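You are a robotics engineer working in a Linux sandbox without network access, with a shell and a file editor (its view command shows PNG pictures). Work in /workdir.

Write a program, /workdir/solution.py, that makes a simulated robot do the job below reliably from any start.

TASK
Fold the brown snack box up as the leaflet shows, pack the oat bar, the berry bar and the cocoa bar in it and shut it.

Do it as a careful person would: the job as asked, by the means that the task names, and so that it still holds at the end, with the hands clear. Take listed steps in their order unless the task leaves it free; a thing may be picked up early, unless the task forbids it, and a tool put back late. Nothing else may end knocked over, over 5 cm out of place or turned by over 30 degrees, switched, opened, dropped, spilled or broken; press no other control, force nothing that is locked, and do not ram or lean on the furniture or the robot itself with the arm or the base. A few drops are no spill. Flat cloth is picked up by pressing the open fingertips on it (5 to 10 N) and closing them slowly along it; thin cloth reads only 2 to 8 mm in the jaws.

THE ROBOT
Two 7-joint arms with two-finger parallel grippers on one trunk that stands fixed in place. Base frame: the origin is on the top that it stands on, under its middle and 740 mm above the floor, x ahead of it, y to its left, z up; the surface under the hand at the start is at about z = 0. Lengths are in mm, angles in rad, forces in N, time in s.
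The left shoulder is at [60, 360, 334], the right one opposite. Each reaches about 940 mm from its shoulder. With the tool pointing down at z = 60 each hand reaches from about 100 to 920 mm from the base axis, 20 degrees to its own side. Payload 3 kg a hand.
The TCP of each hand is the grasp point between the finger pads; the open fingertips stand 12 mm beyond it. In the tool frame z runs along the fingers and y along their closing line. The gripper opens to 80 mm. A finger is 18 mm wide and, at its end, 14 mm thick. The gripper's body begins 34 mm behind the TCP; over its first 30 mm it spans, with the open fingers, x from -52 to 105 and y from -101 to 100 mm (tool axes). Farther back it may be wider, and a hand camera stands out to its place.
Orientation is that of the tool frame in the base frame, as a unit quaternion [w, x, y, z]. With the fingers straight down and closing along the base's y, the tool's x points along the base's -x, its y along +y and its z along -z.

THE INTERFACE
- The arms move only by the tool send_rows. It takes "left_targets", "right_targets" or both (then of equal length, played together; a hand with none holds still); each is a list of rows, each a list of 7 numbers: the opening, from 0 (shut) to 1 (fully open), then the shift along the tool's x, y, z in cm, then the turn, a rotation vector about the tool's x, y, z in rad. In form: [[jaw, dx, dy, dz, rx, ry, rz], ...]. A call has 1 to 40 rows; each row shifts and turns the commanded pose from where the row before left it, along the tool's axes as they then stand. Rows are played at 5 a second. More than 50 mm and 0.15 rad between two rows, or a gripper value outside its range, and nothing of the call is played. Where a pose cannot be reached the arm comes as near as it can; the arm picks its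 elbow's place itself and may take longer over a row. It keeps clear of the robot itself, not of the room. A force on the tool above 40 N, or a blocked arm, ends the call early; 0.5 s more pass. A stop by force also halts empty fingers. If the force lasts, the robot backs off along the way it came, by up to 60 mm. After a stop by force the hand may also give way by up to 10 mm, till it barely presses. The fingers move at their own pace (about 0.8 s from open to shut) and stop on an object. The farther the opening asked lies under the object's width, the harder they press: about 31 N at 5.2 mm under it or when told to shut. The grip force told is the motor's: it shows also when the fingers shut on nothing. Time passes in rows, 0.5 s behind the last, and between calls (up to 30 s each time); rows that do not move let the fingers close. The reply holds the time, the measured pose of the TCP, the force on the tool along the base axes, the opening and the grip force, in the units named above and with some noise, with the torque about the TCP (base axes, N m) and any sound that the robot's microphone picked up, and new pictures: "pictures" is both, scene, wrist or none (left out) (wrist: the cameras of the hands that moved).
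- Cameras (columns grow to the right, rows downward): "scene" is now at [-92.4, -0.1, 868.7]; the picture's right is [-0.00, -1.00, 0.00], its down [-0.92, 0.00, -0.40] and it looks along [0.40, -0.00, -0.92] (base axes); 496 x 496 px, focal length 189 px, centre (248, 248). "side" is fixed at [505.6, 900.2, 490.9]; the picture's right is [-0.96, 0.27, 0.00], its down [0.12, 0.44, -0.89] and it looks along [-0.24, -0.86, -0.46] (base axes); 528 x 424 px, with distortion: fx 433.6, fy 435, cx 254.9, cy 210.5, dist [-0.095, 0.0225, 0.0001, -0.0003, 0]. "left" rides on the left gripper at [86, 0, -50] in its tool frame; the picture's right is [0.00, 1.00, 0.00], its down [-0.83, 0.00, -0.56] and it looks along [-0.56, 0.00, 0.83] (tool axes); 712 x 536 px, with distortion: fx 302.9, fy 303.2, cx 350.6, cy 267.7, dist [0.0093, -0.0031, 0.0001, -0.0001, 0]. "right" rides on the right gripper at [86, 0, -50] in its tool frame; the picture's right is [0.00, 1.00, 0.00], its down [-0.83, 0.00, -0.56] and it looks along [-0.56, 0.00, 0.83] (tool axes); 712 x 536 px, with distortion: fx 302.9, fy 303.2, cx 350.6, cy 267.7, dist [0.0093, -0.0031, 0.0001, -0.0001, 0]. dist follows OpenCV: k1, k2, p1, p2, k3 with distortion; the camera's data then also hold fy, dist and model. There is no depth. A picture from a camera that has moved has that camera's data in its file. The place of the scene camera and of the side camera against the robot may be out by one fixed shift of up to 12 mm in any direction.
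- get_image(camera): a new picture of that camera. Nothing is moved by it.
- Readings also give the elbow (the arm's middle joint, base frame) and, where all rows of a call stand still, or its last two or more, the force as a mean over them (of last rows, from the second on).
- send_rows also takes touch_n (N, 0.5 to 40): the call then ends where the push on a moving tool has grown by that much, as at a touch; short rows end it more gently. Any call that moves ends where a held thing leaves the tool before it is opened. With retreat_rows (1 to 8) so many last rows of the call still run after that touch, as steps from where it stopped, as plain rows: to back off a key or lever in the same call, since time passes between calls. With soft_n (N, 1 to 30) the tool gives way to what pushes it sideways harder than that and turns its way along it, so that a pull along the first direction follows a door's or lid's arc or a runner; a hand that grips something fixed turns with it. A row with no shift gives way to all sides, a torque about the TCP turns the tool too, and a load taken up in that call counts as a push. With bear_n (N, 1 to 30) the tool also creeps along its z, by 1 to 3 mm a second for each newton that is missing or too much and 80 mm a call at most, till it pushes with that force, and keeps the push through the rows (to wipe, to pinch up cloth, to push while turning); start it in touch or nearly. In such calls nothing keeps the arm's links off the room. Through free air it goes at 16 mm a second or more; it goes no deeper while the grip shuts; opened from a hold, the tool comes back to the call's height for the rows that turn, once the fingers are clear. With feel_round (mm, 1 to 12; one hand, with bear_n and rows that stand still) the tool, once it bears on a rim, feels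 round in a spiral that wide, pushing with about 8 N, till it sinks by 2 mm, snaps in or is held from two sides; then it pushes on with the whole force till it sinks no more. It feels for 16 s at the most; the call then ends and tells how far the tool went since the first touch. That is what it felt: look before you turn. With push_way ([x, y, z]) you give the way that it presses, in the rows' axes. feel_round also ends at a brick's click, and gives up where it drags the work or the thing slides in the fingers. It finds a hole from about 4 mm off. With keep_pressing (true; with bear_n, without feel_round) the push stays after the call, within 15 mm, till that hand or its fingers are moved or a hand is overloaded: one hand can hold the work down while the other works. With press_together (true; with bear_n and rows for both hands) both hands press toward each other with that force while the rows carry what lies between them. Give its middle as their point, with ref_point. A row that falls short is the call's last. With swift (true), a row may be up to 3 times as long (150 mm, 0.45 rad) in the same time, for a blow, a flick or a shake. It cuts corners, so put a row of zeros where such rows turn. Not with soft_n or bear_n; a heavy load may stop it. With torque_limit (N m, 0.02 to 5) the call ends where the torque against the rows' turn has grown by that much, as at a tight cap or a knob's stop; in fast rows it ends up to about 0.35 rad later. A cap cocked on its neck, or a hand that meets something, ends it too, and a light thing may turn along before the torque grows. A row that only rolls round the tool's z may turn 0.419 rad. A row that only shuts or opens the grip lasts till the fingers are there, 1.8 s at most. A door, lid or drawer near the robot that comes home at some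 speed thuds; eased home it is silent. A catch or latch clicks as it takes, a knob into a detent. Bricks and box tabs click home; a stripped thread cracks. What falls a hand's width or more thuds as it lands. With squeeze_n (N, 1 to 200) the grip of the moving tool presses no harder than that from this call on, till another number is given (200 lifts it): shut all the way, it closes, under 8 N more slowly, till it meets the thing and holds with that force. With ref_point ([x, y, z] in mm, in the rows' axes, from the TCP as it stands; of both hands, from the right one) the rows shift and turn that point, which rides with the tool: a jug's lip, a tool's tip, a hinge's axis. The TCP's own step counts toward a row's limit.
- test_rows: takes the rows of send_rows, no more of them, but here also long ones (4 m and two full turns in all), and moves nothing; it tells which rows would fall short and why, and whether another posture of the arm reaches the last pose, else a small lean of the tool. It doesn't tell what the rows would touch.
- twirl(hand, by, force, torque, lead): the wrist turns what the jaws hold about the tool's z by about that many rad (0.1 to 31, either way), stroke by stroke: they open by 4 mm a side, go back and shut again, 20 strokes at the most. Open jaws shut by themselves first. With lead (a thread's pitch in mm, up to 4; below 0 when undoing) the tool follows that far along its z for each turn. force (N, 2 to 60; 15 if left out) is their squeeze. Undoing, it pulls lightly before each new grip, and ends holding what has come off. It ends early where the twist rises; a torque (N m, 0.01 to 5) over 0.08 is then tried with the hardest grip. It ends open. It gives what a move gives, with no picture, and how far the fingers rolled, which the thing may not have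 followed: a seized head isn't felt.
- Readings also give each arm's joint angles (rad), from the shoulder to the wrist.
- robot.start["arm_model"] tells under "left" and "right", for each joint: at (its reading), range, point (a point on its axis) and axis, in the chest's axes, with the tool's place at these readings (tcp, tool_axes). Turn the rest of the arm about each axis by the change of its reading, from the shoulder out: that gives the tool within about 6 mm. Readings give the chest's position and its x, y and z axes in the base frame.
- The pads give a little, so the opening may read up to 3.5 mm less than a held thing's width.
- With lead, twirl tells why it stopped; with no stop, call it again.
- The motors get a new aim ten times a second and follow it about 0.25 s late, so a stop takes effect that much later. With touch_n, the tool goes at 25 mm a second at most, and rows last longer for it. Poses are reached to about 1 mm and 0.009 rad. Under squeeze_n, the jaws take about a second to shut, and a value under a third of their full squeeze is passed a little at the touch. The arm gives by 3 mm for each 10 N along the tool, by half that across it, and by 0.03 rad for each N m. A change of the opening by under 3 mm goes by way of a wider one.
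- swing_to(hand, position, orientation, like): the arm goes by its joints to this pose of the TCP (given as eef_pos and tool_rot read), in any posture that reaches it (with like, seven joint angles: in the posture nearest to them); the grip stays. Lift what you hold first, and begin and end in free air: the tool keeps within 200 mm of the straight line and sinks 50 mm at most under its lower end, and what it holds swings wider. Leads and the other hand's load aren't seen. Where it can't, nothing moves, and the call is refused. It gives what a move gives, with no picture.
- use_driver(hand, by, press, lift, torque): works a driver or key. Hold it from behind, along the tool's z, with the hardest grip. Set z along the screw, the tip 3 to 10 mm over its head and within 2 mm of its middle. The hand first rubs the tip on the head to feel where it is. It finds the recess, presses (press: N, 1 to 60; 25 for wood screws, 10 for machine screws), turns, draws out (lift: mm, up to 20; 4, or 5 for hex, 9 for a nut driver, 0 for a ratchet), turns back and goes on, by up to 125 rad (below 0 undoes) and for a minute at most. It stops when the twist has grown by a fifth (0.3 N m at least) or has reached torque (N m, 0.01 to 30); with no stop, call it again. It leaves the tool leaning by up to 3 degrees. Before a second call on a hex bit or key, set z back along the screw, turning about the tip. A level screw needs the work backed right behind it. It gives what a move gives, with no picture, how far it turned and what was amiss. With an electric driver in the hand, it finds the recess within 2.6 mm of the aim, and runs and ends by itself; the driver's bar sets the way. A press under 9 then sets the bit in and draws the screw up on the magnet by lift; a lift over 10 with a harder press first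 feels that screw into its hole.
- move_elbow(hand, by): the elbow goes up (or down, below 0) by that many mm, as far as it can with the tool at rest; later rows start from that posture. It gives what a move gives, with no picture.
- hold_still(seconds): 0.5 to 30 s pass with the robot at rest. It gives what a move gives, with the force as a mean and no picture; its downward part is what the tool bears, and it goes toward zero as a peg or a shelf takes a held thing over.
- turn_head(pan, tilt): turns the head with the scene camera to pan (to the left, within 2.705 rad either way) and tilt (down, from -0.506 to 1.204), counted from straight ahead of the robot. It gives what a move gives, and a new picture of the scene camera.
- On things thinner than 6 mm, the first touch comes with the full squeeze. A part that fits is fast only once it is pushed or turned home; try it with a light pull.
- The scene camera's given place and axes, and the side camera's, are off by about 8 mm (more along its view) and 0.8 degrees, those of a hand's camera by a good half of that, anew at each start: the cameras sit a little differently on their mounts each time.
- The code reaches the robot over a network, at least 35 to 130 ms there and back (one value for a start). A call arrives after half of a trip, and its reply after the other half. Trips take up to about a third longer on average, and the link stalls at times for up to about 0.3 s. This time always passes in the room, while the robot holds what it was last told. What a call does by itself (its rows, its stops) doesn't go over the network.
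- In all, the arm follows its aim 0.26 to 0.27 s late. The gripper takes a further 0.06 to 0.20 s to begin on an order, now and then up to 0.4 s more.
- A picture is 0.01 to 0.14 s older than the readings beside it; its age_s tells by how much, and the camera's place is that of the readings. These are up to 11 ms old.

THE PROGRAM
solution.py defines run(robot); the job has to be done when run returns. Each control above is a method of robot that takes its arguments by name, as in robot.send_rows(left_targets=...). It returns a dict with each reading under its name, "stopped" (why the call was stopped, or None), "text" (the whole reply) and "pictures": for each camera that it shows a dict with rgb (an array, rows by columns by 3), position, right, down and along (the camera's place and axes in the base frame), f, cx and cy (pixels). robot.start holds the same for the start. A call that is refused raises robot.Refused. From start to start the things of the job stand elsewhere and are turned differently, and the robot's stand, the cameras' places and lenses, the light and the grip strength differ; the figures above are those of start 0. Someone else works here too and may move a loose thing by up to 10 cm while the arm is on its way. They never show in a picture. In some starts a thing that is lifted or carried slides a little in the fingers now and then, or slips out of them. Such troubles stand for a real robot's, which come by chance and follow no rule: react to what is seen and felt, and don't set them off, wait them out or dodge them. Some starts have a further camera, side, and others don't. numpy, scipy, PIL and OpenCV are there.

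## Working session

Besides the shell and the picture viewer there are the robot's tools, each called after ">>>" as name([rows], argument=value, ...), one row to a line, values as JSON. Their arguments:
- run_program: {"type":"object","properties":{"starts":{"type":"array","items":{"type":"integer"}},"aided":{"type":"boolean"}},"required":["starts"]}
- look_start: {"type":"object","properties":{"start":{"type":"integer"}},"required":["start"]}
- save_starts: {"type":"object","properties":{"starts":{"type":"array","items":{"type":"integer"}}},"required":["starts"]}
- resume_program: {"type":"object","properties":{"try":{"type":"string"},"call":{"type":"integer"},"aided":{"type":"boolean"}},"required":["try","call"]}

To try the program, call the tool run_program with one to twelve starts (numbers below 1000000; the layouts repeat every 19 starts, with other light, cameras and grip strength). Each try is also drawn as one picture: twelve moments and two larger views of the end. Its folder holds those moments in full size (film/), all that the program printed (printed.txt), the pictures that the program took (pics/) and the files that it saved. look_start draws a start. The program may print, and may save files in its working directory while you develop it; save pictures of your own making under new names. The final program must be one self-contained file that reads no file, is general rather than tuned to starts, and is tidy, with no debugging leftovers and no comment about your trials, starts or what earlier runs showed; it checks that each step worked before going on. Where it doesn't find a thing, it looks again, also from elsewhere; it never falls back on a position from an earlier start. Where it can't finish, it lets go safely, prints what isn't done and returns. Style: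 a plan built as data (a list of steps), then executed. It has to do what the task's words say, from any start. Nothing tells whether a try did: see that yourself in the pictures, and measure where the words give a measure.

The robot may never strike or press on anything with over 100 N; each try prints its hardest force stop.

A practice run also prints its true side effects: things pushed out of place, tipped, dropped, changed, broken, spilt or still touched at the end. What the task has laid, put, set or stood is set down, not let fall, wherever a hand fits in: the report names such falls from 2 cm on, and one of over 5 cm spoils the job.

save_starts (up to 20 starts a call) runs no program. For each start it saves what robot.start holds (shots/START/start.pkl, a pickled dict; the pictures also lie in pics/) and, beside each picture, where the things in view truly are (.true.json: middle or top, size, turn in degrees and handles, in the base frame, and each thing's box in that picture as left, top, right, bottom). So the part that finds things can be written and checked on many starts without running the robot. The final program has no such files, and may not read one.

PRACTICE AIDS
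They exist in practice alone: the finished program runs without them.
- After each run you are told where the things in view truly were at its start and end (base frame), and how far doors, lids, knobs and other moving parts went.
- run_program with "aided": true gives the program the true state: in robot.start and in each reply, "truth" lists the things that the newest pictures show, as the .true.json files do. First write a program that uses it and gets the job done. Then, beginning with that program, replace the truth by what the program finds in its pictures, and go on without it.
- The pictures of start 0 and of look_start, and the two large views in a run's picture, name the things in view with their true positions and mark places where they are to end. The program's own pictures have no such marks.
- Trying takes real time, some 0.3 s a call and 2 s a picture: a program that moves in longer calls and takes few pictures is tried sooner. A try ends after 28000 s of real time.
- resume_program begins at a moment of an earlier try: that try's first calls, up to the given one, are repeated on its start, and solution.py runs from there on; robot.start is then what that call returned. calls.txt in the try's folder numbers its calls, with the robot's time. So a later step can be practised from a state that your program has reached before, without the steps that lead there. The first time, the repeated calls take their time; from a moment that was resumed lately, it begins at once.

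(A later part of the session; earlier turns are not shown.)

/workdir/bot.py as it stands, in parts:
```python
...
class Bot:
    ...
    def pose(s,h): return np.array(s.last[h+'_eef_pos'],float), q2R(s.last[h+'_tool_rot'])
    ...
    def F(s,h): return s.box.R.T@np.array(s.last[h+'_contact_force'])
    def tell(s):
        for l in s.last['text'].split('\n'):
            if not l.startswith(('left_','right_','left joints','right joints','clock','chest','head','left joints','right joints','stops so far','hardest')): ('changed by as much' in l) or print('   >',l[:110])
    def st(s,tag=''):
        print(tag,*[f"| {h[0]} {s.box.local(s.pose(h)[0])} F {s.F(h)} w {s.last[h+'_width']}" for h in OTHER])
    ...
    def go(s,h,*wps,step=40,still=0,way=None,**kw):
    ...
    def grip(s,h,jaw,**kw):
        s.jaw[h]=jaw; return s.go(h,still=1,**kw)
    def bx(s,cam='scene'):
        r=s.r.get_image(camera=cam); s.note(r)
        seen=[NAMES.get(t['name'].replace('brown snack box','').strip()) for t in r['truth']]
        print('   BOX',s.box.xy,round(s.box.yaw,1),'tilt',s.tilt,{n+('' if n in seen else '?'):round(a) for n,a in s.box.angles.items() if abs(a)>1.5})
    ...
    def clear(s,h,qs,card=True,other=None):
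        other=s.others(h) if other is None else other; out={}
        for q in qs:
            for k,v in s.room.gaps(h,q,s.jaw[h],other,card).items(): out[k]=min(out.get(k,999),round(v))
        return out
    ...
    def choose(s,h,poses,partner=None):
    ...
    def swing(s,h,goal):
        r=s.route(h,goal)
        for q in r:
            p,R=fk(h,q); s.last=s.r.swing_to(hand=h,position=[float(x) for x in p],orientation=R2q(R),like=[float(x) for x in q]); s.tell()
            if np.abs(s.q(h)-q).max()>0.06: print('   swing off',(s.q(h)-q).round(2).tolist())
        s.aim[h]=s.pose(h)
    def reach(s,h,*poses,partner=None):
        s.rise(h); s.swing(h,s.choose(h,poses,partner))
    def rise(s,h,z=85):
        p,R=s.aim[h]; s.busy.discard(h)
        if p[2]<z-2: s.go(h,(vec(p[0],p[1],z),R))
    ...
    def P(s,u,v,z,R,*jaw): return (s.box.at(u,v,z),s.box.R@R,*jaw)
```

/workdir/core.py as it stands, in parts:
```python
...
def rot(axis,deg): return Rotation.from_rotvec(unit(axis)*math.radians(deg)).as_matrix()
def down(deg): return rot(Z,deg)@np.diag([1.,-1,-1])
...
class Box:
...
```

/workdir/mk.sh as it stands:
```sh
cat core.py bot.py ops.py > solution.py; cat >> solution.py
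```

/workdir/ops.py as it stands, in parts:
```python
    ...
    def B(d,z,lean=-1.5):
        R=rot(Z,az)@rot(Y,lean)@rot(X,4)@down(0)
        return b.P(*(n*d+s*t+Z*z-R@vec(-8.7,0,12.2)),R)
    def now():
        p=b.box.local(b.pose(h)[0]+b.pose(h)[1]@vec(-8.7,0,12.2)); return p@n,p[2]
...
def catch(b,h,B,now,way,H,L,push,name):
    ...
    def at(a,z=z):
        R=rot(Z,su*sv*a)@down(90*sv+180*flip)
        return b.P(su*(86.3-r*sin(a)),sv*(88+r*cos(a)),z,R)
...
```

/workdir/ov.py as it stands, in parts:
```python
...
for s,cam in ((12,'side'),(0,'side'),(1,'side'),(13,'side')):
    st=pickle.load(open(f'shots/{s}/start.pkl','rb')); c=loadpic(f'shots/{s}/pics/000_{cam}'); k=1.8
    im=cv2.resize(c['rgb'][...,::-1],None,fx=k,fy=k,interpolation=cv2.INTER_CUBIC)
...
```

```bash
cd /workdir; cat bot.py; cat ops.py
```

```text
EASEL=(np.array([513.,0]),0)
NAMES={'left side':'side+','right side':'side-','left front ear':'front ear+','right front ear':'front ear-','left back ear':'back ear+','right back ear':'back ear-','front wall':'front','wall top':'top','inner wall':'inner','back wall':'back','lid':'lid','lid flap':'flap','left lid wing':'wing+','right lid wing':'wing-'}
class Bot:
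    def __init__(s,robot):
        s.r=robot; s.last=robot.start; s.room=Room(); s.room.easel=EASEL; s.box=Box(); s.rng=np.random.default_rng(0)
        s.jaw={h:min(1.0,max(0.0,robot.start[h+'_width']/80)) for h in OTHER}
        for h in s.jaw:
            if s.jaw[h]<0.06: s.jaw[h]=0.0
        s.aim={h:s.pose(h) for h in OTHER}; s.things={}; s.busy=set(); s.lenient=False
        s.note(robot.start)
    def note(s,r):
        piv=[]
        for t in r.get('truth') or []:
            n=t['name'].replace('brown snack box','').strip(); s.things[n]=t
            if n=='leaflet': s.room.easel=(np.array(t['centre'][:2]),t['yaw']+90)
            if n=='': s.box.xy=np.array(t['centre'][:2]); s.box.yaw=(t['yaw']+360)%360-180; s.tilt=t['tilt']; piv.append((vec(0,0,0),t['centre']))
            if n in NAMES: s.box.angles[NAMES[n]]=t['now']
        if piv:
            T=Box(angles=s.box.angles).poses()
            for t in r['truth']:
                n=NAMES.get(t['name'].replace('brown snack box','').strip())
                if n in ('side+','side-','front','back','lid','flap','top','inner') and (n in ('side+','side-','front','back') or abs(t['pivot'][2])<3):
                    R,o=T[n]; piv.append((o+R@vec(*PANELS[n][1],1.5),t['pivot']))
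            if len(piv)>3:
                a=np.array([p[0][:2] for p in piv]); b=np.array([p[1][:2] for p in piv]); za=(a-a.mean(0))@[1,1j]; zb=(b-b.mean(0))@[1,1j]
                yaw=np.degrees(np.angle((zb*za.conj()).sum()))
                if abs(yaw-s.box.yaw)<0.7: s.box.yaw=yaw; s.box.xy=b.mean(0)-rot(Z,yaw)[:2,:2]@a.mean(0)
        s.room.plates=s.box.plates()
    def pose(s,h): return np.array(s.last[h+'_eef_pos'],float), q2R(s.last[h+'_tool_rot'])
    def q(s,h): return np.array(s.last[h+'_joint angles'])
    def F(s,h): return s.box.R.T@np.array(s.last[h+'_contact_force'])
    def tell(s):
        for l in s.last['text'].split('\n'):
            if not l.startswith(('left_','right_','left joints','right joints','clock','chest','head','left joints','right joints','stops so far','hardest')): ('changed by as much' in l) or print('   >',l[:110])
    def st(s,tag=''):
        print(tag,*[f"| {h[0]} {s.box.local(s.pose(h)[0])} F {s.F(h)} w {s.last[h+'_width']}" for h in OTHER])
    def rows(s,h,wps,step):
        last=s.aim[h]; out=[]
        for w in wps:
            seg=between(last,w,step); j0=s.jaw[h]; j1=w[2] if len(w)>2 else j0
            for k,pose in enumerate(seg):
                out.append([float(x) for x in (j0+(j1-j0)*(k+1)/len(seg),*(last[1].T@(pose[0]-last[0])/10),*rotvec(last[1].T@pose[1]))]); last=pose
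            s.jaw[h]=j1
        return out
    def go(s,h,*wps,step=40,still=0,way=None,**kw):
        rows=s.rows(h,wps,step); rows+=[[s.jaw[h],0,0,0,0,0,0]]*still
        if way is not None: kw['push_way']=[float(x) for x in s.aim[h][1].T@way]
        for i in range(0,len(rows),40):
            s.last=s.r.send_rows(**{h+'_targets':rows[i:i+40]},pictures='none',**kw); s.tell()
            bad=s.last['stopped'] or 'out of reach' in s.last['text']
            if bad and not s.lenient: raise RuntimeError('stopped')
            if bad: break
        want=wps[-1][:2] if wps else s.aim[h]; p,R=s.pose(h); F=np.array(s.last[h+'_contact_force'])
        if np.linalg.norm(F)>2: p=p-R@(vec(.15,.15,.3)*(R.T@F))
        if bad: s.aim[h]=(p,R if np.linalg.norm(rotvec(R.T@want[1]))>0.02 else want[1])
        elif 'bear_n' in kw or (np.linalg.norm(F)<2 and np.abs(p-want[0]).max()>1.6): s.aim[h]=(p,want[1])
        else: s.aim[h]=want
        return not bad
    def grip(s,h,jaw,**kw):
        s.jaw[h]=jaw; return s.go(h,still=1,**kw)
    def bx(s,cam='scene'):
        r=s.r.get_image(camera=cam); s.note(r)
        seen=[NAMES.get(t['name'].replace('brown snack box','').strip()) for t in r['truth']]
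        print('   BOX',s.box.xy,round(s.box.yaw,1),'tilt',s.tilt,{n+('' if n in seen else '?'):round(a) for n,a in s.box.angles.items() if abs(a)>1.5})
    def land(s,h,p,R,n=3,depth=8):
        s.go(h,(p+[0,0,6],R)); s.go(h,(p-[0,0,depth],R),step=2,touch_n=n)
        return s.pose(h)[0]
    def keep(s,h,n=25,still=10): s.go(h,still=still,bear_n=n,keep_pressing=True); s.busy.add(h)
    def others(s,h): return balls(OTHER[h],s.q(OTHER[h]),s.jaw[OTHER[h]])
    def clear(s,h,qs,card=True,other=None):
        other=s.others(h) if other is None else other; out={}
        for q in qs:
            for k,v in s.room.gaps(h,q,s.jaw[h],other,card).items(): out[k]=min(out.get(k,999),round(v))
        return out
    def options(s,h,poses,jaw):
        out=[]
        for q in postures(h,*poses[0][:2]):
            qs=follow(h,q,[p[:2] for p in poses])
            if qs is None: continue
            qs=qs[::2]+qs[-1:]; g={}
            for x in qs:
                for k,v in s.room.gaps(h,x,jaw,None,False).items(): g[k]=min(g.get(k,999),v)
            g.pop('table'); g.pop('box',0); out.append((g,[balls(h,x,jaw) for x in qs],q,np.abs(q-seed(h,*poses[0][:2])).sum()))
        return out
    def apart(s,Ps,other):
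        arm=LINK<8; d=np.min([np.sqrt(((P[:,None]-other[None])**2).sum(2)) for P in Ps],0)-RAD[:,None]-RAD[None]
        return (d+15*(~arm[:,None]&~arm[None])).min()
    def choose(s,h,poses,partner=None):
        best=None; mates=partner and s.options(OTHER[h],*partner)
        for g,Ps,q,odd in s.options(h,poses,s.jaw[h]):
            if partner: g['partner']=max(min(min(g2.values()),s.apart(P2,Ps[-1])) for g2,P2,_,_ in mates)
            elif OTHER[h] in s.busy: g['other']=s.apart(Ps,s.others(h))
            sc=min(min(g.values()),40)-2*odd
            if best is None or sc>best[0]: best=(sc,q,g,Ps)
        print('   posture',h,best and {k:round(v) for k,v in best[2].items() if v<30})
        if min(best[2].values())<4: raise RuntimeError('too tight')
        if OTHER[h] not in s.busy and s.apart(best[3],s.others(h))<60: s.park(OTHER[h])
        return best[1]
    def route(s,h,goal):
        other=s.others(h); start=s.q(h)
        room=lambda q: s.room.gaps(h,q,s.jaw[h],other)
        g0,g1=room(start),room(goal); need={k:min(6 if k=='joint' else 25,g0[k]-2,g1[k]-2) for k in g0}
        def free(a,b):
            n=int(np.abs(b-a).max()/0.04)+2; ts=np.linspace(0,1,n); ts=ts[np.argsort(np.abs(ts-0.5))]
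            return all(all(v>=need[k] for k,v in room(a+(b-a)*t).items()) for t in np.r_[ts[::5],ts])
        if free(start,goal): return [goal]
        def raised(q):
            out=[q]
            for d in (0.2,0.4,0.6,0.9):
                for dq in (vec(0,-d,0,0,0,d,0),vec(0,-d*0.7,0,-d*0.5,0,d*1.2,0)):
                    if margin(q+dq)>0.05 and free(q,q+dq): out.append(q+dq)
            return out
        A,B=raised(start),raised(goal)
        for a,b in sorted(((a,b) for a in A for b in B),key=lambda w:np.abs(w[0]-start).sum()+np.abs(w[1]-goal).sum()):
            if free(a,b): return [w for w in (a,b) if w is not start and w is not goal]+[goal]
        trees=[[(a,[a]) for a in A],[(b,[b]) for b in B]]
        for k in range(600):
            me,you=trees[k%2],trees[1-k%2]; n,path=me[s.rng.integers(len(me))]; w=n+s.rng.normal(0,0.3,7)
            if not free(n,w): continue
            me.append((w,path+[w])); m,p2=min(you,key=lambda t:np.abs(t[0]-w).sum())
            if free(w,m):
                p=(path+[w]+p2[::-1]) if k%2==0 else (p2+[w]+path[::-1])
                return [w for w in p if w is not start and w is not goal]+[goal]
        raise RuntimeError('no route')
    def swing(s,h,goal):
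        r=s.route(h,goal)
        for q in r:
            p,R=fk(h,q); s.last=s.r.swing_to(hand=h,position=[float(x) for x in p],orientation=R2q(R),like=[float(x) for x in q]); s.tell()
            if np.abs(s.q(h)-q).max()>0.06: print('   swing off',(s.q(h)-q).round(2).tolist())
        s.aim[h]=s.pose(h)
    def reach(s,h,*poses,partner=None):
        s.rise(h); s.swing(h,s.choose(h,poses,partner))
    def rise(s,h,z=85):
        p,R=s.aim[h]; s.busy.discard(h)
        if p[2]<z-2: s.go(h,(vec(p[0],p[1],z),R))
    def park(s,h):
        sg=1 if h=='left' else -1
        s.rise(h); p,R=vec(330,sg*420,380),down(180); s.swing(h,next(postures(h,p,R)))
    def P(s,u,v,z,R,*jaw): return (s.box.at(u,v,z),s.box.R@R,*jaw)
def hold(b,h,u,v,az,partner=None,n=25):
    R=rot(Z,az)@rot(X,-2)@down(0)
    b.rise(h)
    if b.jaw[h]!=1: b.grip(h,1)
    b.reach(h,b.P(u,v,85,R),b.P(u,v,16,R),partner=partner); b.go(h,b.P(u,v,19,R)); b.keep(h,n,still=10)
def lifter(b,h,az,t):
    n=rot(Z,az)@X; s=rot(Z,az)@Y
    def B(d,z,lean=-1.5):
        R=rot(Z,az)@rot(Y,lean)@rot(X,4)@down(0)
        return b.P(*(n*d+s*t+Z*z-R@vec(-8.7,0,12.2)),R)
    def now():
        p=b.box.local(b.pose(h)[0]+b.pose(h)[1]@vec(-8.7,0,12.2)); return p@n,p[2]
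    return B,now,-b.box.R@n
def catch(b,h,B,now,way,H,L,push,name):
    for k in range(4):
        b.go(h,B(H+L+6,12),B(H+L+4,5)); b.go(h,still=7,bear_n=3)
        b.go(h,still=8,bear_n=push,way=way); d,z=now(); print(' edge',round(d,1),round(z,1),b.F(h)); p0,R0=b.aim[h]
        b.go(h,*[(p0+way*(L-math.sqrt(L*L-dz*dz))+Z*dz,R0) for dz in (8,16)],bear_n=push,way=way); F=-np.array(b.last[h+'_contact_force'])@way
        print(' up',np.array(now()),b.F(h))
        if F>push*0.25 and now()[0]>d-14: return d
        b.go(h,B(H+L+8,now()[1])); b.bx(h)
    raise RuntimeError('not caught')
def lift_wall(b,h,name,az,t,H,L,top,hd,th,push=17):
    B,now,way=lifter(b,h,az,t); path=[B(H+L+6,70),B(H+L+6,1),B(H+(L-8)*cos(top),30)]
    hold(b,OTHER[h],*(rot(Z,az)@vec(hd,th,0))[:2],az+180,(path,0))
    if b.jaw[h]: b.grip(h,0)
    b.reach(h,*path); b.bx(h)
    H=catch(b,h,B,now,way,H,L,push,name)+2-L
    r=L-8; arc=lambda a: B(H+r*cos(a)+1.5*sin(a),1.5+r*sin(a)-1.5*cos(a))
    path=[B(H+L*cos(a),L*sin(a)-8) for a in (40,50,60,72)]+[arc(a) for a in list(range(90,top,12))+[top]]
    b.go(h,*path,step=8); b.st('over'); b.bx(h); b.last=b.r.hold_still(seconds=10)
    b.go(h,*path[:1:-1],step=10); b.go(h,B(H+L*cos(50)+5,L-8),B(H+L*cos(50)+5,L+30)); b.bx(h); b.rise(OTHER[h])
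def carry(b,h,u,v,az,goal,z=34):
    R=down(az); box=b.box; b.rise(h); b.grip(h,0.5)
    N=int(max(abs(goal.yaw-box.yaw)/4,np.linalg.norm(goal.xy-box.xy)/12))+1
    path=[Box(box.xy+(goal.xy-box.xy)*k/N,box.yaw+(goal.yaw-box.yaw)*k/N) for k in range(1,N+1)]
    path=[(g.at(u,v,z),g.R@R) for g in path]
    b.reach(h,b.P(u,v,85,R),b.P(u,v,z,R),*path[::4],path[-1]); b.go(h,b.P(u,v,z,R)); b.grip(h,0)
    b.go(h,*path); b.grip(h,0.5); b.rise(h); b.bx(h)
def leaf_grip(c,yaw,side,t=0,back=0):
    d=vec(0.477,0,0.879); R=rot(Z,yaw)@np.c_[side*Y,np.cross(-d,side*Y),-d]
    return np.r_[c,0]+rot(Z,yaw)@(vec(49,t,264)+d*(back-18)),R
def slide_leaflet(b,h,c1,yaw1):
    c,yaw=b.room.easel; side=1 if h=='left' else -1
    if b.jaw[h]!=0.6: b.grip(h,0.6)
    up,at,to,off=leaf_grip(c,yaw,side,back=70),leaf_grip(c,yaw,side),leaf_grip(c1,yaw1,side),leaf_grip(c1,yaw1,side,back=70)
    b.reach(h,up); b.bx(h); b.go(h,at,step=15); b.grip(h,0)
    b.go(h,to,step=8); b.grip(h,0.6); b.go(h,off,step=15); b.bx(); print(b.things['leaflet'])
def drag(b,h,u,v,az,goal,n=9,step=4):
    R=rot(Z,az)@rot(Y,10)@rot(X,8)@down(0); b.rise(h)
    if b.jaw[h]: b.grip(h,0)
    for k in range(6):
        delta=np.r_[goal-b.box.xy,0]*1.08
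        if np.linalg.norm(delta)<9: break
        p,Rw=b.P(u,v,17,R); b.reach(h,b.P(u,v,85,R),(p,Rw),(p+delta,Rw)); b.go(h,b.P(u,v,22,R)); b.go(h,still=10,bear_n=n,way=-Z)
        b.lenient=True; b.go(h,(b.aim[h][0]+delta,Rw),step=step,bear_n=n,way=-Z); b.lenient=False; b.rise(h); b.bx(h)
def fold_ear(b,h,su,sv,flip,hu,hv,haz,top=140,r=45,z=36):
    def at(a,z=z):
        R=rot(Z,su*sv*a)@down(90*sv+180*flip)
        return b.P(su*(86.3-r*sin(a)),sv*(88+r*cos(a)),z,R)
    path=[at(a) for a in list(range(0,top,7))+[top]]; way=[at(0,85)]+path[::4]+path[-1:]
    hold(b,OTHER[h],hu,hv,haz,(way,0.3))
    b.grip(h,0.4); b.reach(h,*way); b.go(h,at(0)); b.grip(h,0); b.st('ear')
    b.go(h,*path); b.st('rolled'); b.bx(h); b.last=b.r.hold_still(seconds=10)
    b.go(h,*path[::-1][:9]); b.grip(h,0.25); b.rise(h); b.bx(h)
```

```bash
cd /workdir; cat stn.py; sed -n '/^def both/,$p' runs/040_start8/solution.py | head -120; ls runs
```

```text
from core import *
import itertools,sys
room=Room(); room.easel=(np.array([518.,0]),0)
room.easel_gap0=room.easel_gap
room.easel_gap=lambda P,r: room.easel_gap0(P*[1,0,1],r)
SW=(0,0.35,-0.35,0.7,-0.7)
def options(h,poses,jaw):
    out=[]
    for q in postures(h,*poses[0],swivels=SW):
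        qs=follow(h,q,poses)
        if qs is None: continue
        qs=qs[::2]+qs[-1:]
        g={}
        for x in qs:
            for k,v in room.gaps(h,x,jaw,None,False).items(): g[k]=min(g.get(k,999),v)
        g.pop('table'); out.append((g,[balls(h,x,jaw) for x in qs],q))
    return out
def pair(A,B,cap=45):
    best=(-999,None)
    for ga,Pa,qa in A:
        for gb,Pb,qb in B:
            s=min(min(ga.values()),min(gb.values()),cap)
            if s<=best[0]: continue
            arm=LINK<8
            o=min(gap(P[arm],RAD[arm],Pb[-1],RAD) for P in Pa); o=min(o,min(gap(P,RAD,Pb[-1][arm],RAD[arm]) for P in Pa))
            hnd=min(gap(P[~arm],RAD[~arm],Pb[-1][~arm],RAD[~arm]) for P in Pa)
            s=min(s,o,hnd+15)
            if s>best[0]: best=(s,{**{'w'+k:round(v) for k,v in ga.items() if v<cap},**{'h'+k:round(v) for k,v in gb.items() if v<cap},'arms':round(o),'hands':round(hnd)})
    return best
def W(box,poses): return [(box.at(p),box.R@R) for p,R in poses]
def lifter(az,t,H,L,flip=0,tilt=4,top=136):
    n=rot(Z,az)@X; s=rot(Z,az)@Y
    R=rot(Z,az)@rot(Y,-1.5)@rot(X,tilt)@down(180 if flip else 0); face=vec(8.7 if flip else -8.7,0,12.2)
    return [(n*d+s*t+Z*z-R@face,R) for d,z in ((H+L+6,70),(H+L+6,1),(H+(L-8)*cos(top),30))]
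def holder(az,d,t,turn=180):
    n=rot(Z,az)@X; s=rot(Z,az)@Y
    return [(n*d+s*t+Z*z,down(az+turn)) for z in (70,15)]
def extent(box):
    P=np.vstack([(np.c_[np.array(PANELS[n][3]),np.zeros(len(PANELS[n][3]))]@R.T+t) for n,(R,t) in box.poses().items()])
    return P
def both(b,wl,wr,still=0,**kw):
    rows={h:b.rows(h,w,1000)+[[b.jaw[h],0,0,0,0,0,0]]*still for h,w in (('left',wl),('right',wr))}
    n=max(map(len,rows.values()))
    for h in rows: rows[h]+=[[b.jaw[h],0,0,0,0,0,0]]*(n-len(rows[h]))
    b.last=b.r.send_rows(left_targets=rows['left'],right_targets=rows['right'],pictures='none',**kw); b.tell()
    for h,w in (('left',wl),('right',wr)):
        if w: b.aim[h]=w[-1][:2]
def turn_flat(b,goal,n=9,r=90):
    box=b.box; dyaw=goal.yaw-box.yaw; loc={}
    for h,sg in (('left',1),('right',-1)):
        az=sg*90-dyaw/2-box.yaw
        loc[h]=(rot(Z,az)@vec(r,0,0),rot(Z,az)@rot(Y,10)@rot(X,3)@down(0))
        if b.jaw[h]: b.grip(h,0)
        (u,v,_),R=loc[h]
        b.reach(h,b.P(u,v,85,R),b.P(u,v,16,R),(goal.at(u,v,16),goal.R@R))
    for h in loc:
        (u,v,_),R=loc[h]; b.go(h,b.P(u,v,20,R)); b.go(h,still=10,bear_n=n,way=-Z)
    b.st('pressed'); N=int(max(abs(dyaw)/3,np.linalg.norm(goal.xy-box.xy)/6))+1
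    path=[Box(box.xy+(goal.xy-box.xy)*k/N,box.yaw+dyaw*k/N) for k in range(1,N+1)]
    both(b,*[[(g.at(*loc[h][0][:2],b.aim[h][0][2]),g.R@loc[h][1]) for g in path] for h in loc])
    b.st('turned')
    both(b,*[[(b.aim[h][0]+Z*k*35,b.aim[h][1]) for k in (1,2)] for h in loc]); b.bx('left'); b.bx('right')
def run(robot):
    b=Bot(robot); b.bx()
    b.park('left')
    slide_leaflet(b,'right',np.array([512.,-79]),0)
    turn_flat(b,Box((200,0),-43))
    turn_flat(b,Box((200,0),-90))
    b.bx()
002_start10
003_start18
004_start4
005_start4
006_start4
007_start4
008_start4
009_start4
010_start4
011_start4
012_start4
013_start4
014_start4
015_start4
016_start4
017_start4
018_start4
019_start4
020_start4
021_start4
022_start4
023_start4
024_start4
025_start10
025_start14
025_start7
026_start11
027_start11
028_start11
029_start11
030_start11
031_start11
032_start11
033_start11
034_start11
035_start11
036_start11
037_start11
038_start11
039_start8
040_start8
041_start8
042_start8
043_start8
044_start8
045_start8
046_start8
047_start8
```

View /workdir/start0/pics/000_scene.png

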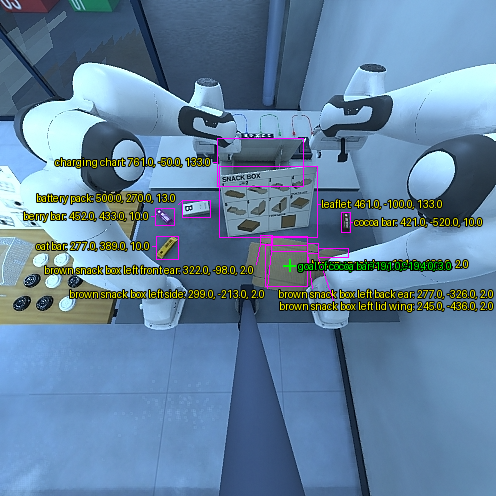

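View /workdir/start0/pics/000_side.png

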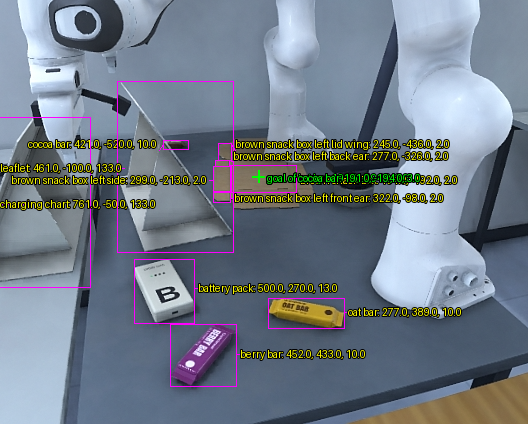

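View /workdir/pics/lay.png

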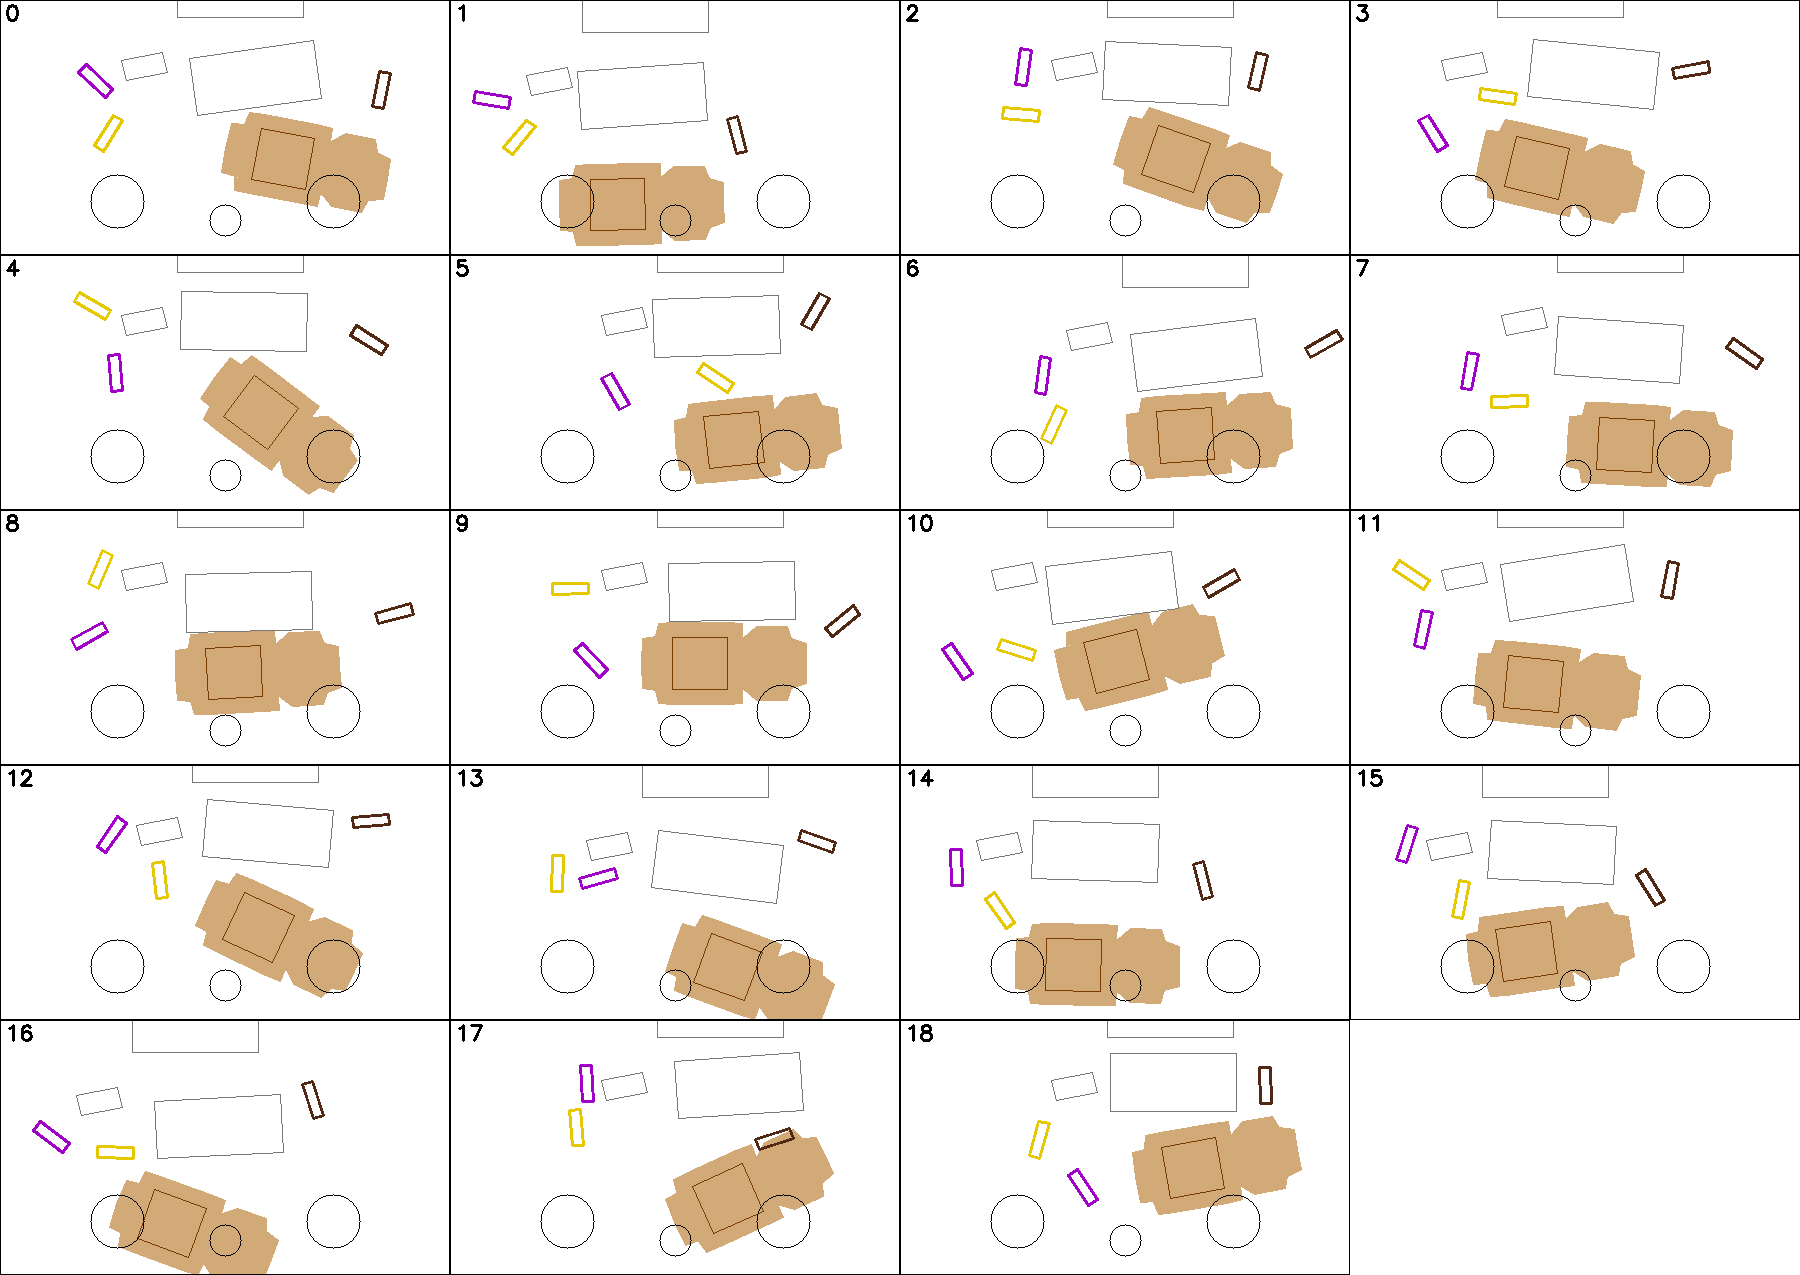

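```bash
cd /workdir; ls runs/047_start8 runs/047_start8/*/ | head -50; cat runs/047_start8/printed.txt; sed -n '/^def run/,$p' runs/047_start8/solution.py; cat s2.py
```

```text
runs/047_start8:
calls.txt
film
film.png
pics
printed.txt
solution.py

runs/047_start8/film/:
00_15s.png
01_22s.png
02_22s.png
03_34s.png
04_42s.png
05_47s.png
06_47s.png
07_52s.png
08_58s.png
09_62s.png
10_62s.png
11_62s.png

runs/047_start8/pics/:
044_left.json
044_left.png
045_scene.json
045_scene.png
046_side.json
046_side.png
[-0.096, 0.15, 0.578, 2.883, -0.82, 0.216, -1.768] [1.386, 0.524, -0.005, 2.327, 0.021, 0.29, 1.269]
taken
49 [  8. -35.   0. -54.  21.] [276.3 162.7 108.4] [  8. -35.   0. -70.  21.] [191.6 140.6  85. ]
53 [  8. -35.   0. -70.  21.] [275.9 161.5 124.3] [  8. -35.   0. -70.  21.] [191.6 140.6  85. ]
54 [  8. -35.   0. -54.  21.] [276.3 162.7 108.4] [  8. -35.   0. -54.  21.] [191.6 140.6  69. ]
55 [ 6. 45.  0.  0. 50.] [295.9 195.5 264.7] [ 6. 88. 38.  0. 45.] [157.4 137.1 260.1]
57 [  8. -35.   0. -70.  21.] [275.9 161.5 124.3] [ 7.  0.  0. 70. 46.] [157.  137.3 152.1]
61 [  8. -35.   0. -70.  21.] [275.9 161.5 124.3] [  8. -35.   0. -54.  21.] [191.6 140.6  69. ]
def run(robot):
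    b=Bot(robot); print(b.q('left').round(3).tolist(),b.q('right').round(3).tolist()); print(robot.start['text'][:900])
    A,B=balls('left',b.q('left'),0),balls('right',b.q('right'),1); d=np.sqrt(((A[:,None]-B[None])**2).sum(2))-RAD[:,None]-RAD[None]
    for k in np.argsort(d.ravel())[:6]: i,j=divmod(k,len(RAD)); print(round(d[i,j]),BALLS[i],A[i],BALLS[j],B[j])
    robot.turn_head(pan=0,tilt=1.1); robot.get_image(camera='side')
from stn import *
import sys
room.easel=(np.array([512.,0]),0)
def ear(su,sv,flip,top=140,r=45,z=36):
    at=lambda a,z=z:(vec(su*(86.3-r*sin(a)),sv*(88+r*cos(a)),z),rot(Z,su*sv*a)@down(90*sv+180*flip))
    return [at(0,85)]+[at(a) for a in (0,35,70,105,140)]
def own(A): return max([min(g.values()) for g,_,_ in A]+[-99])
for su,sv in eval(sys.argv[1]):
  for yaw in (20,0,-20,-45,-70,-90):
    res=[]; xm=408-extent(Box((0,0),yaw,{'side+':81,'side-':81}))[:,0].max()
    for xw in (xm,xm-40):
      for yw in (-120,-60,0,60,120):
        box=Box((xw,yw),yaw)
        for h in OTHER:
          for flip in (0,1):
            A=options(h,W(box,ear(su,sv,flip)),0.3)
            if own(A)<15: continue
            for hu,hv,az in [(u,-sv*v,-sv*90) for u,v in ((0,75),(25,115),(-25,115),(-su*25,75))]+[(-su*50,v,90+su*90) for v in (-35,0,35)]+[(-su*50,sv*115,90+su*90)]+[(u,-sv*165,-sv*90) for u in (-35,35)]:
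                s,g=pair(A,options(OTHER[h],W(box,[(vec(hu,hv,z),down(az)) for z in (70,15)]),1)); res.append((round(s),(su,sv),(round(xw),yw,yaw),h,flip,(hu,hv,az),g))
    for r in sorted(res,key=lambda r:-r[0])[:1]: print(r,flush=True)
```

```bash
cd /workdir; python3 - <<'E'
s=open('ops.py').read()
a=s.index('def catch'); b=s.index('def lift_wall')
s=s[:a]+'''def catch(b,h,B,now,way,H,L,push,name,passes=3):
    ds=[]
    for k in range(6):
        b.go(h,B(H+L+6,12),B(H+L+4,5)); b.go(h,still=7,bear_n=3)
        b.go(h,still=8,bear_n=push,way=way); d,z=now(); print(' edge',round(d,1),round(z,1),b.F(h)); p0,R0=b.aim[h]; ds.append(d)
        b.go(h,*[(p0+way*(L-math.sqrt(L*L-dz*dz))+Z*dz,R0) for dz in (8,16)],bear_n=push,way=way); F=-np.array(b.last[h+'_contact_force'])@way
        print(' up',np.array(now()),b.F(h))
        if k>=passes-1 and F>push*0.25 and now()[0]>d-14: return ds[0]
        b.go(h,B(H+L+8,now()[1])); b.bx(h)
    raise RuntimeError('not caught')
'''+s[b:]
s+='''
def both(b,w,still=0,**kw):
    rows={h:b.rows(h,w[h],1000)+[[b.jaw[h],0,0,0,0,0,0]]*still for h in w}
    n=max(map(len,rows.values()))
    for h in rows: rows[h]+=[[b.jaw[h],0,0,0,0,0,0]]*(n-len(rows[h]))
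    for i in range(0,n,40):
        b.last=b.r.send_rows(left_targets=rows['left'][i:i+40],right_targets=rows['right'][i:i+40],pictures='none',**kw); b.tell()
        if b.last['stopped']:
            for h in w: b.aim[h]=b.pose(h)
            return False
    for h in w:
        if w[h]: b.aim[h]=w[h][-1][:2]
    return True
def turn_flat(b,pts,goal,n=8,step=3):
    box=Box(b.box.xy,b.box.yaw); dyaw=goal.yaw-box.yaw; loc={}
    for h,(u,v,az) in pts.items():
        R=rot(Z,az-box.yaw-dyaw/2)@rot(Y,10)@rot(X,8)@down(0); loc[h]=(u,v,R); b.rise(h)
        if b.jaw[h]: b.grip(h,0)
    way={h:[b.P(u,v,85,R),b.P(u,v,16,R),(goal.at(u,v,16),goal.R@R)] for h,(u,v,R) in loc.items()}
    b.reach('left',*way['left'],partner=(way['right'],0)); b.busy.add('left'); b.swing('right',b.choose('right',way['right'][:2]))
    for h,(u,v,R) in loc.items(): b.go(h,b.P(u,v,22,R)); b.go(h,still=10,bear_n=n,way=-Z)
    b.st('pressed'); N=int(max(np.linalg.norm(w[2][0]-w[1][0]) for w in way.values())/step)+1
    path=[Box(box.xy+(goal.xy-box.xy)*k/N,box.yaw+dyaw*k/N) for k in range(1,N+1)]
    both(b,{h:[(g.at(u,v,b.aim[h][0][2]),g.R@R) for g in path] for h,(u,v,R) in loc.items()})
    b.st('turned')
    both(b,{h:[(b.aim[h][0]+Z*k*35,b.aim[h][1]) for k in (1,2)] for h in loc}); b.busy.clear(); b.bx('left'); b.bx('right')
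'''
open('ops.py','w').write(s)
E
sh mk.sh <<'E'
def run(robot):
    b=Bot(robot); b.bx()
    turn_flat(b,{'left':(110,50,150),'right':(100,-230,-110)},Box((250,30),-10))
    turn_flat(b,{'left':(0,115,90),'right':(110,-60,-70)},Box((211,-20),-45))
E
cat s1.py | head -60
```

```text
from stn import *
import time
room.easel_gap=room.easel_gap0
def search(tag,xw,yaw,yws,az,H,L,ts,ths,hd,hands=OTHER,n=2):
  res=[]
  for yw in yws:
    box=Box((xw,yw),yaw)
    for h in hands:
      Hh={th:options(OTHER[h],W(box,holder(az,hd,th)),1) for th in ths}
      for t in ts:
        A=options(h,W(box,lifter(az,t,H,L)),0)
        for th in Hh:
            if abs(th-t)<=40:
                s,g=pair(A,Hh[th]); res.append((round(s),tag,yaw,round(xw),yw,h,t,th,g))
  return res
room.easel=(np.array([512.,-200]),0)
for yaw in (-60,-45,-30,-15,0,15):
  b0=Box((0,0),yaw); xm=min(405-extent(b0)[:,0].max(),245); res=[]
  for xw in (xm,xm-30):
    res+=search('A',xw,yaw,(-100,-50,0,50,100,150),0,86.3,49,(-65,0,35,65),(-35,0,35),-60)
  for r in sorted(res,key=lambda r:-r[0])[:2]: print(r,flush=True)
for r in sorted(search('B',205,-90,(-60,-45,-30,-15,0),180,86.3,49,(-65,-40),(-35,-60),-60,['left']),key=lambda r:-r[0])[:3]: print(r)
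```

>>> resume_program(try="runs/041_start8", call=11, aided=true)

```text
start 8: the program crashed; ended at 18 s after 2 calls; force stops 0; side effects: none; picture: runs/048_start8/film.png
truly, at the start (base frame, mm): brown snack box middle [180.0, -29.0, 2.0], turned -177.0 degrees; oat bar middle [523.0, 417.0, 10.0], turned -24.0 degrees; brown snack box inside top [180.0, -30.0, 3.0], turned -177.0 degrees; berry bar middle [302.0, 453.0, 10.0], turned 119.0 degrees; cocoa bar middle [376.0, -563.0, 10.0], turned -75.0 degrees; battery pack middle [500.0, 270.0, 13.0], turned -168.0 degrees; leaflet middle [415.0, -79.0, 133.0], turned -89.0 degrees; charging chart middle [761.0, -50.0, 133.0], turned 90.0 degrees; brown snack box left back ear middle [297.0, -137.0, 2.0], turned to 0.0 degrees (shut 90.0, open 0.0); brown snack box left lid wing middle [294.0, -251.0, 2.0], turned to 0.0 degrees (shut 90.0, open 0.0); brown snack box left side middle [290.0, -22.0, 2.0], turned to 0.0 degrees (shut 90.0, open 0.0); brown snack box left front ear middle [283.0, 95.0, 2.0], turned to -0.0 degrees (shut 90.0, open 0.0)
truly, at the end (base frame, mm): brown snack box middle [180.0, -29.0, 2.0], turned -177.0 degrees; oat bar middle [523.0, 417.0, 10.0], turned -24.0 degrees; brown snack box inside top [180.0, -30.0, 3.0], turned -177.0 degrees; berry bar middle [302.0, 453.0, 10.0], turned 119.0 degrees; cocoa bar middle [376.0, -563.0, 10.0], turned -75.0 degrees; leaflet middle [512.0, -201.0, 133.0], turned -90.0 degrees; battery pack middle [500.0, 270.0, 13.0], turned -168.0 degrees; charging chart middle [761.0, -50.0, 133.0], turned 90.0 degrees; brown snack box left back ear middle [297.0, -137.0, 2.0], turned to 0.0 degrees (shut 90.0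, open 0.0); brown snack box left lid wing middle [294.0, -251.0, 2.0], turned to 0.0 degrees (shut 90.0, open 0.0); brown snack box left front ear middle [283.0, 95.0, 2.0], turned to -0.0 degrees (shut 90.0, open 0.0)
truly, parts that move: brown snack box left back ear turns from 90 (shut) to 0 (open) degrees: 0 at the start, 0 to 0 on the way, 0 at the end; brown snack box left lid wing turns from 90 (shut) to 0 (open) degrees: 0 at the start, 0 to 0 on the way, 0 at the end; brown snack box left side turns from 90 (shut) to 0 (open) degrees: 0 at the start, 0 to 0 on the way, 0 at the end; brown snack box left front ear turns from 90 (shut) to 0 (open) degrees: -0 at the start, -0 to -0 on the way, -0 at the end
   BOX [180. -29.] 3.0 tilt 0 {}
Traceback (most recent call last):
  File "solution.py", line 383, in run
    turn_flat(b,{'left':(110,50,150),'right':(100,-230,-110)},Box((250,30),-10))
    ~~~~~~~~~^^^^^^^^^^^^^^^^^^^^^^^^^^^^^^^^^^^^^^^^^^^^^^^^^^^^^^^^^^^^^^^^^^^
  File "solution.py", line 374, in turn_flat
    b.reach('left',*way['left'],partner=(way['right'],0)); b.busy.add('left'); b.swing('right',b.choose('right',way['right'][:2]))
    ~~~~~~~^^^^^^^^^^^^^^^^^^^^^^^^^^^^^^^^^^^^^^^^^^^^^^
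  File "solution.py", line 281, in reach
    s.rise(h); s.swing(h,s.choose(h,poses,partner))
                         ~~~~~~~~^^^^^^^^^^^^^^^^^
  File "solution.py", line 240, in choose
    if partner: g['partner']=max(min(min(g2.values()),s.apart(P2,Ps[-1])) for g2,P2,_,_ in mates)
                             ~~~^^^^^^^^^^^^^^^^^^^^^^^^^^^^^^^^^^^^^^^^^^^^^^^^^^^^^^^^^^^^^^^^^
ValueError: max() iterable argument is empty
```

```bash
cd /workdir; cat dev.py; cat lay.py | head -40; python3 - <<'E'
from dev import *
import cv2,numpy as np,pickle
ims=[]
for s in range(19):
    st=pickle.load(open(f'shots/{s}/start.pkl','rb')); p=st['pictures']['scene']
    xs=np.arange(900,-300,-4.); ys=np.arange(1000,-1100,-4.); P=np.stack(np.meshgrid(xs,ys,indexing='ij')+(np.zeros((len(xs),len(ys))),),-1) if isinstance(np.meshgrid(xs,ys),tuple) else np.stack(list(np.meshgrid(xs,ys,indexing='ij'))+[np.zeros((len(xs),len(ys)))],-1)
    d=P-np.array(p['position']); z=d@p['along']; u=p['cx']+p['f']*(d@p['right'])/z; v=p['cy']+p['f']*(d@p['down'])/z
    im=cv2.remap(np.ascontiguousarray(p['rgb'][:,:,::-1]),u.astype('f4'),v.astype('f4'),cv2.INTER_LINEAR)
    for y in (-800,-600,600): cv2.line(im,(int((1000-y)/4),0),(int((1000-y)/4),8),(0,0,255),1); cv2.line(im,(int((1000-y)/4),240),(int((1000-y)/4),299),(0,0,255),1)
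    cv2.putText(im,str(s),(5,20),0,0.7,(0,255,255),2); ims.append(im)
ims.append(ims[0]*0)
cv2.imwrite('pics/tables.png',np.vstack([np.hstack(ims[i:i+4]) for i in range(0,20,4)]))
E
```

```text
import numpy as np, json, cv2, pickle, glob, os
from PIL import Image
def loadpic(path):
    c=json.load(open(path+'.json')); c={k:(np.array(v) if isinstance(v,list) else v) for k,v in c.items()}
    c['rgb']=np.array(Image.open(path+'.png').convert('RGB')); return c
def project(c,P):
    P=np.asarray(P,float); d=P-c['position']
    z=d@c['along']; x=(d@c['right'])/z; y=(d@c['down'])/z
    if 'dist' in c:
        k1,k2,p1,p2,k3=c['dist']; r2=x*x+y*y; k=1+k1*r2+k2*r2*r2+k3*r2**3
        x,y=x*k+2*p1*x*y+p2*(r2+2*x*x), y*k+p1*(r2+2*y*y)+2*p2*x*y
    return np.stack([c['f']*x+c['cx'],c.get('fy',c['f'])*y+c['cy']],-1),z
def ortho(c,o,yaw,xr,yr,z,res):
    xs=np.arange(xr[0],xr[1],res); ys=np.arange(yr[0],yr[1],res)
    X,Y=np.meshgrid(xs,ys,indexing='ij')
    cs,sn=np.cos(yaw),np.sin(yaw)
    P=np.stack([o[0]+cs*X-sn*Y,o[1]+sn*X+cs*Y,np.full_like(X,z)],-1)
    uv,d=project(c,P); uv[d<1]=-10
    return cv2.remap(c['rgb'],uv[...,0].astype('f4'),uv[...,1].astype('f4'),cv2.INTER_CUBIC)
import json,glob,numpy as np,cv2
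def layout(s):
    T={}
    for f in glob.glob(f'shots/{s}/pics/*.true.json'):
        for t in json.load(open(f))['things']:
            if 'yaw' in t and 'centre' in t and not (t['name']=='battery pack' and t['centre'][0]>800): T[t['name']]=t
    return T
half=[(0,195),(84,192),(88.5,146),(88.5,91),(90.5,149),(133,140),(135,88),(135,-88),(133,-143),(88,-143),(84,-140),(123,-187),(123,-291),(82,-306),(67,-353),(0,-353)]
OUT=np.array(half+[(-u,v) for u,v in half[::-1]],float)
def draw(s,sc=0.3):
    T=layout(s); W,H=int(1500*sc),int(850*sc); im=np.full((H,W,3),255,'u1')
    px=lambda P: np.c_[(750-P[:,1])*sc,(720-P[:,0])*sc].round().astype('i4')
    def tf(P,c,a): a=np.radians(a); return P@np.array([[np.cos(a),np.sin(a)],[-np.sin(a),np.cos(a)]])+np.array(c[:2])
    for n,t in T.items():
        if n=='brown snack box':
            cv2.fillPoly(im,[px(tf(OUT,t['centre'],t['yaw']-180))],(120,170,210)); col=(0,60,120)
        else: col={'oat bar':(0,200,230),'berry bar':(200,0,160),'cocoa bar':(20,40,80)}.get(n,(120,120,120))
        a,b=t['size'][0]/2,t['size'][1]/2
        cv2.polylines(im,[px(tf(np.array([[a,b],[-a,b],[-a,-b],[a,-b]]),t['centre'],t['yaw']))],True,col,2 if 'bar' in n else 1)
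    for c,r in (((-15,0),55),((50,360),90),((50,-360),90)): cv2.circle(im,tuple(int(x) for x in px(np.array([c],float))[0]),int(r*sc),(0,0,0),1)
    cv2.putText(im,str(s),(5,20),0,0.7,(0,0,0),2); cv2.rectangle(im,(0,0),(W-1,H-1),(0,0,0))
    return im
if __name__=='__main__':
    ims=[draw(s) for s in range(19)]; ims.append(ims[0]*0+255)
    cv2.imwrite('pics/lay.png',np.vstack([np.hstack(ims[i:i+4]) for i in range(0,20,4)]))
    for s in range(19):
        T=layout(s); f=lambda n:(T[n]['centre'][:2],T[n]['yaw']) if n in T else None
        print(s,f('brown snack box'),f('leaflet'),f('battery pack'),f('charging chart'))
```

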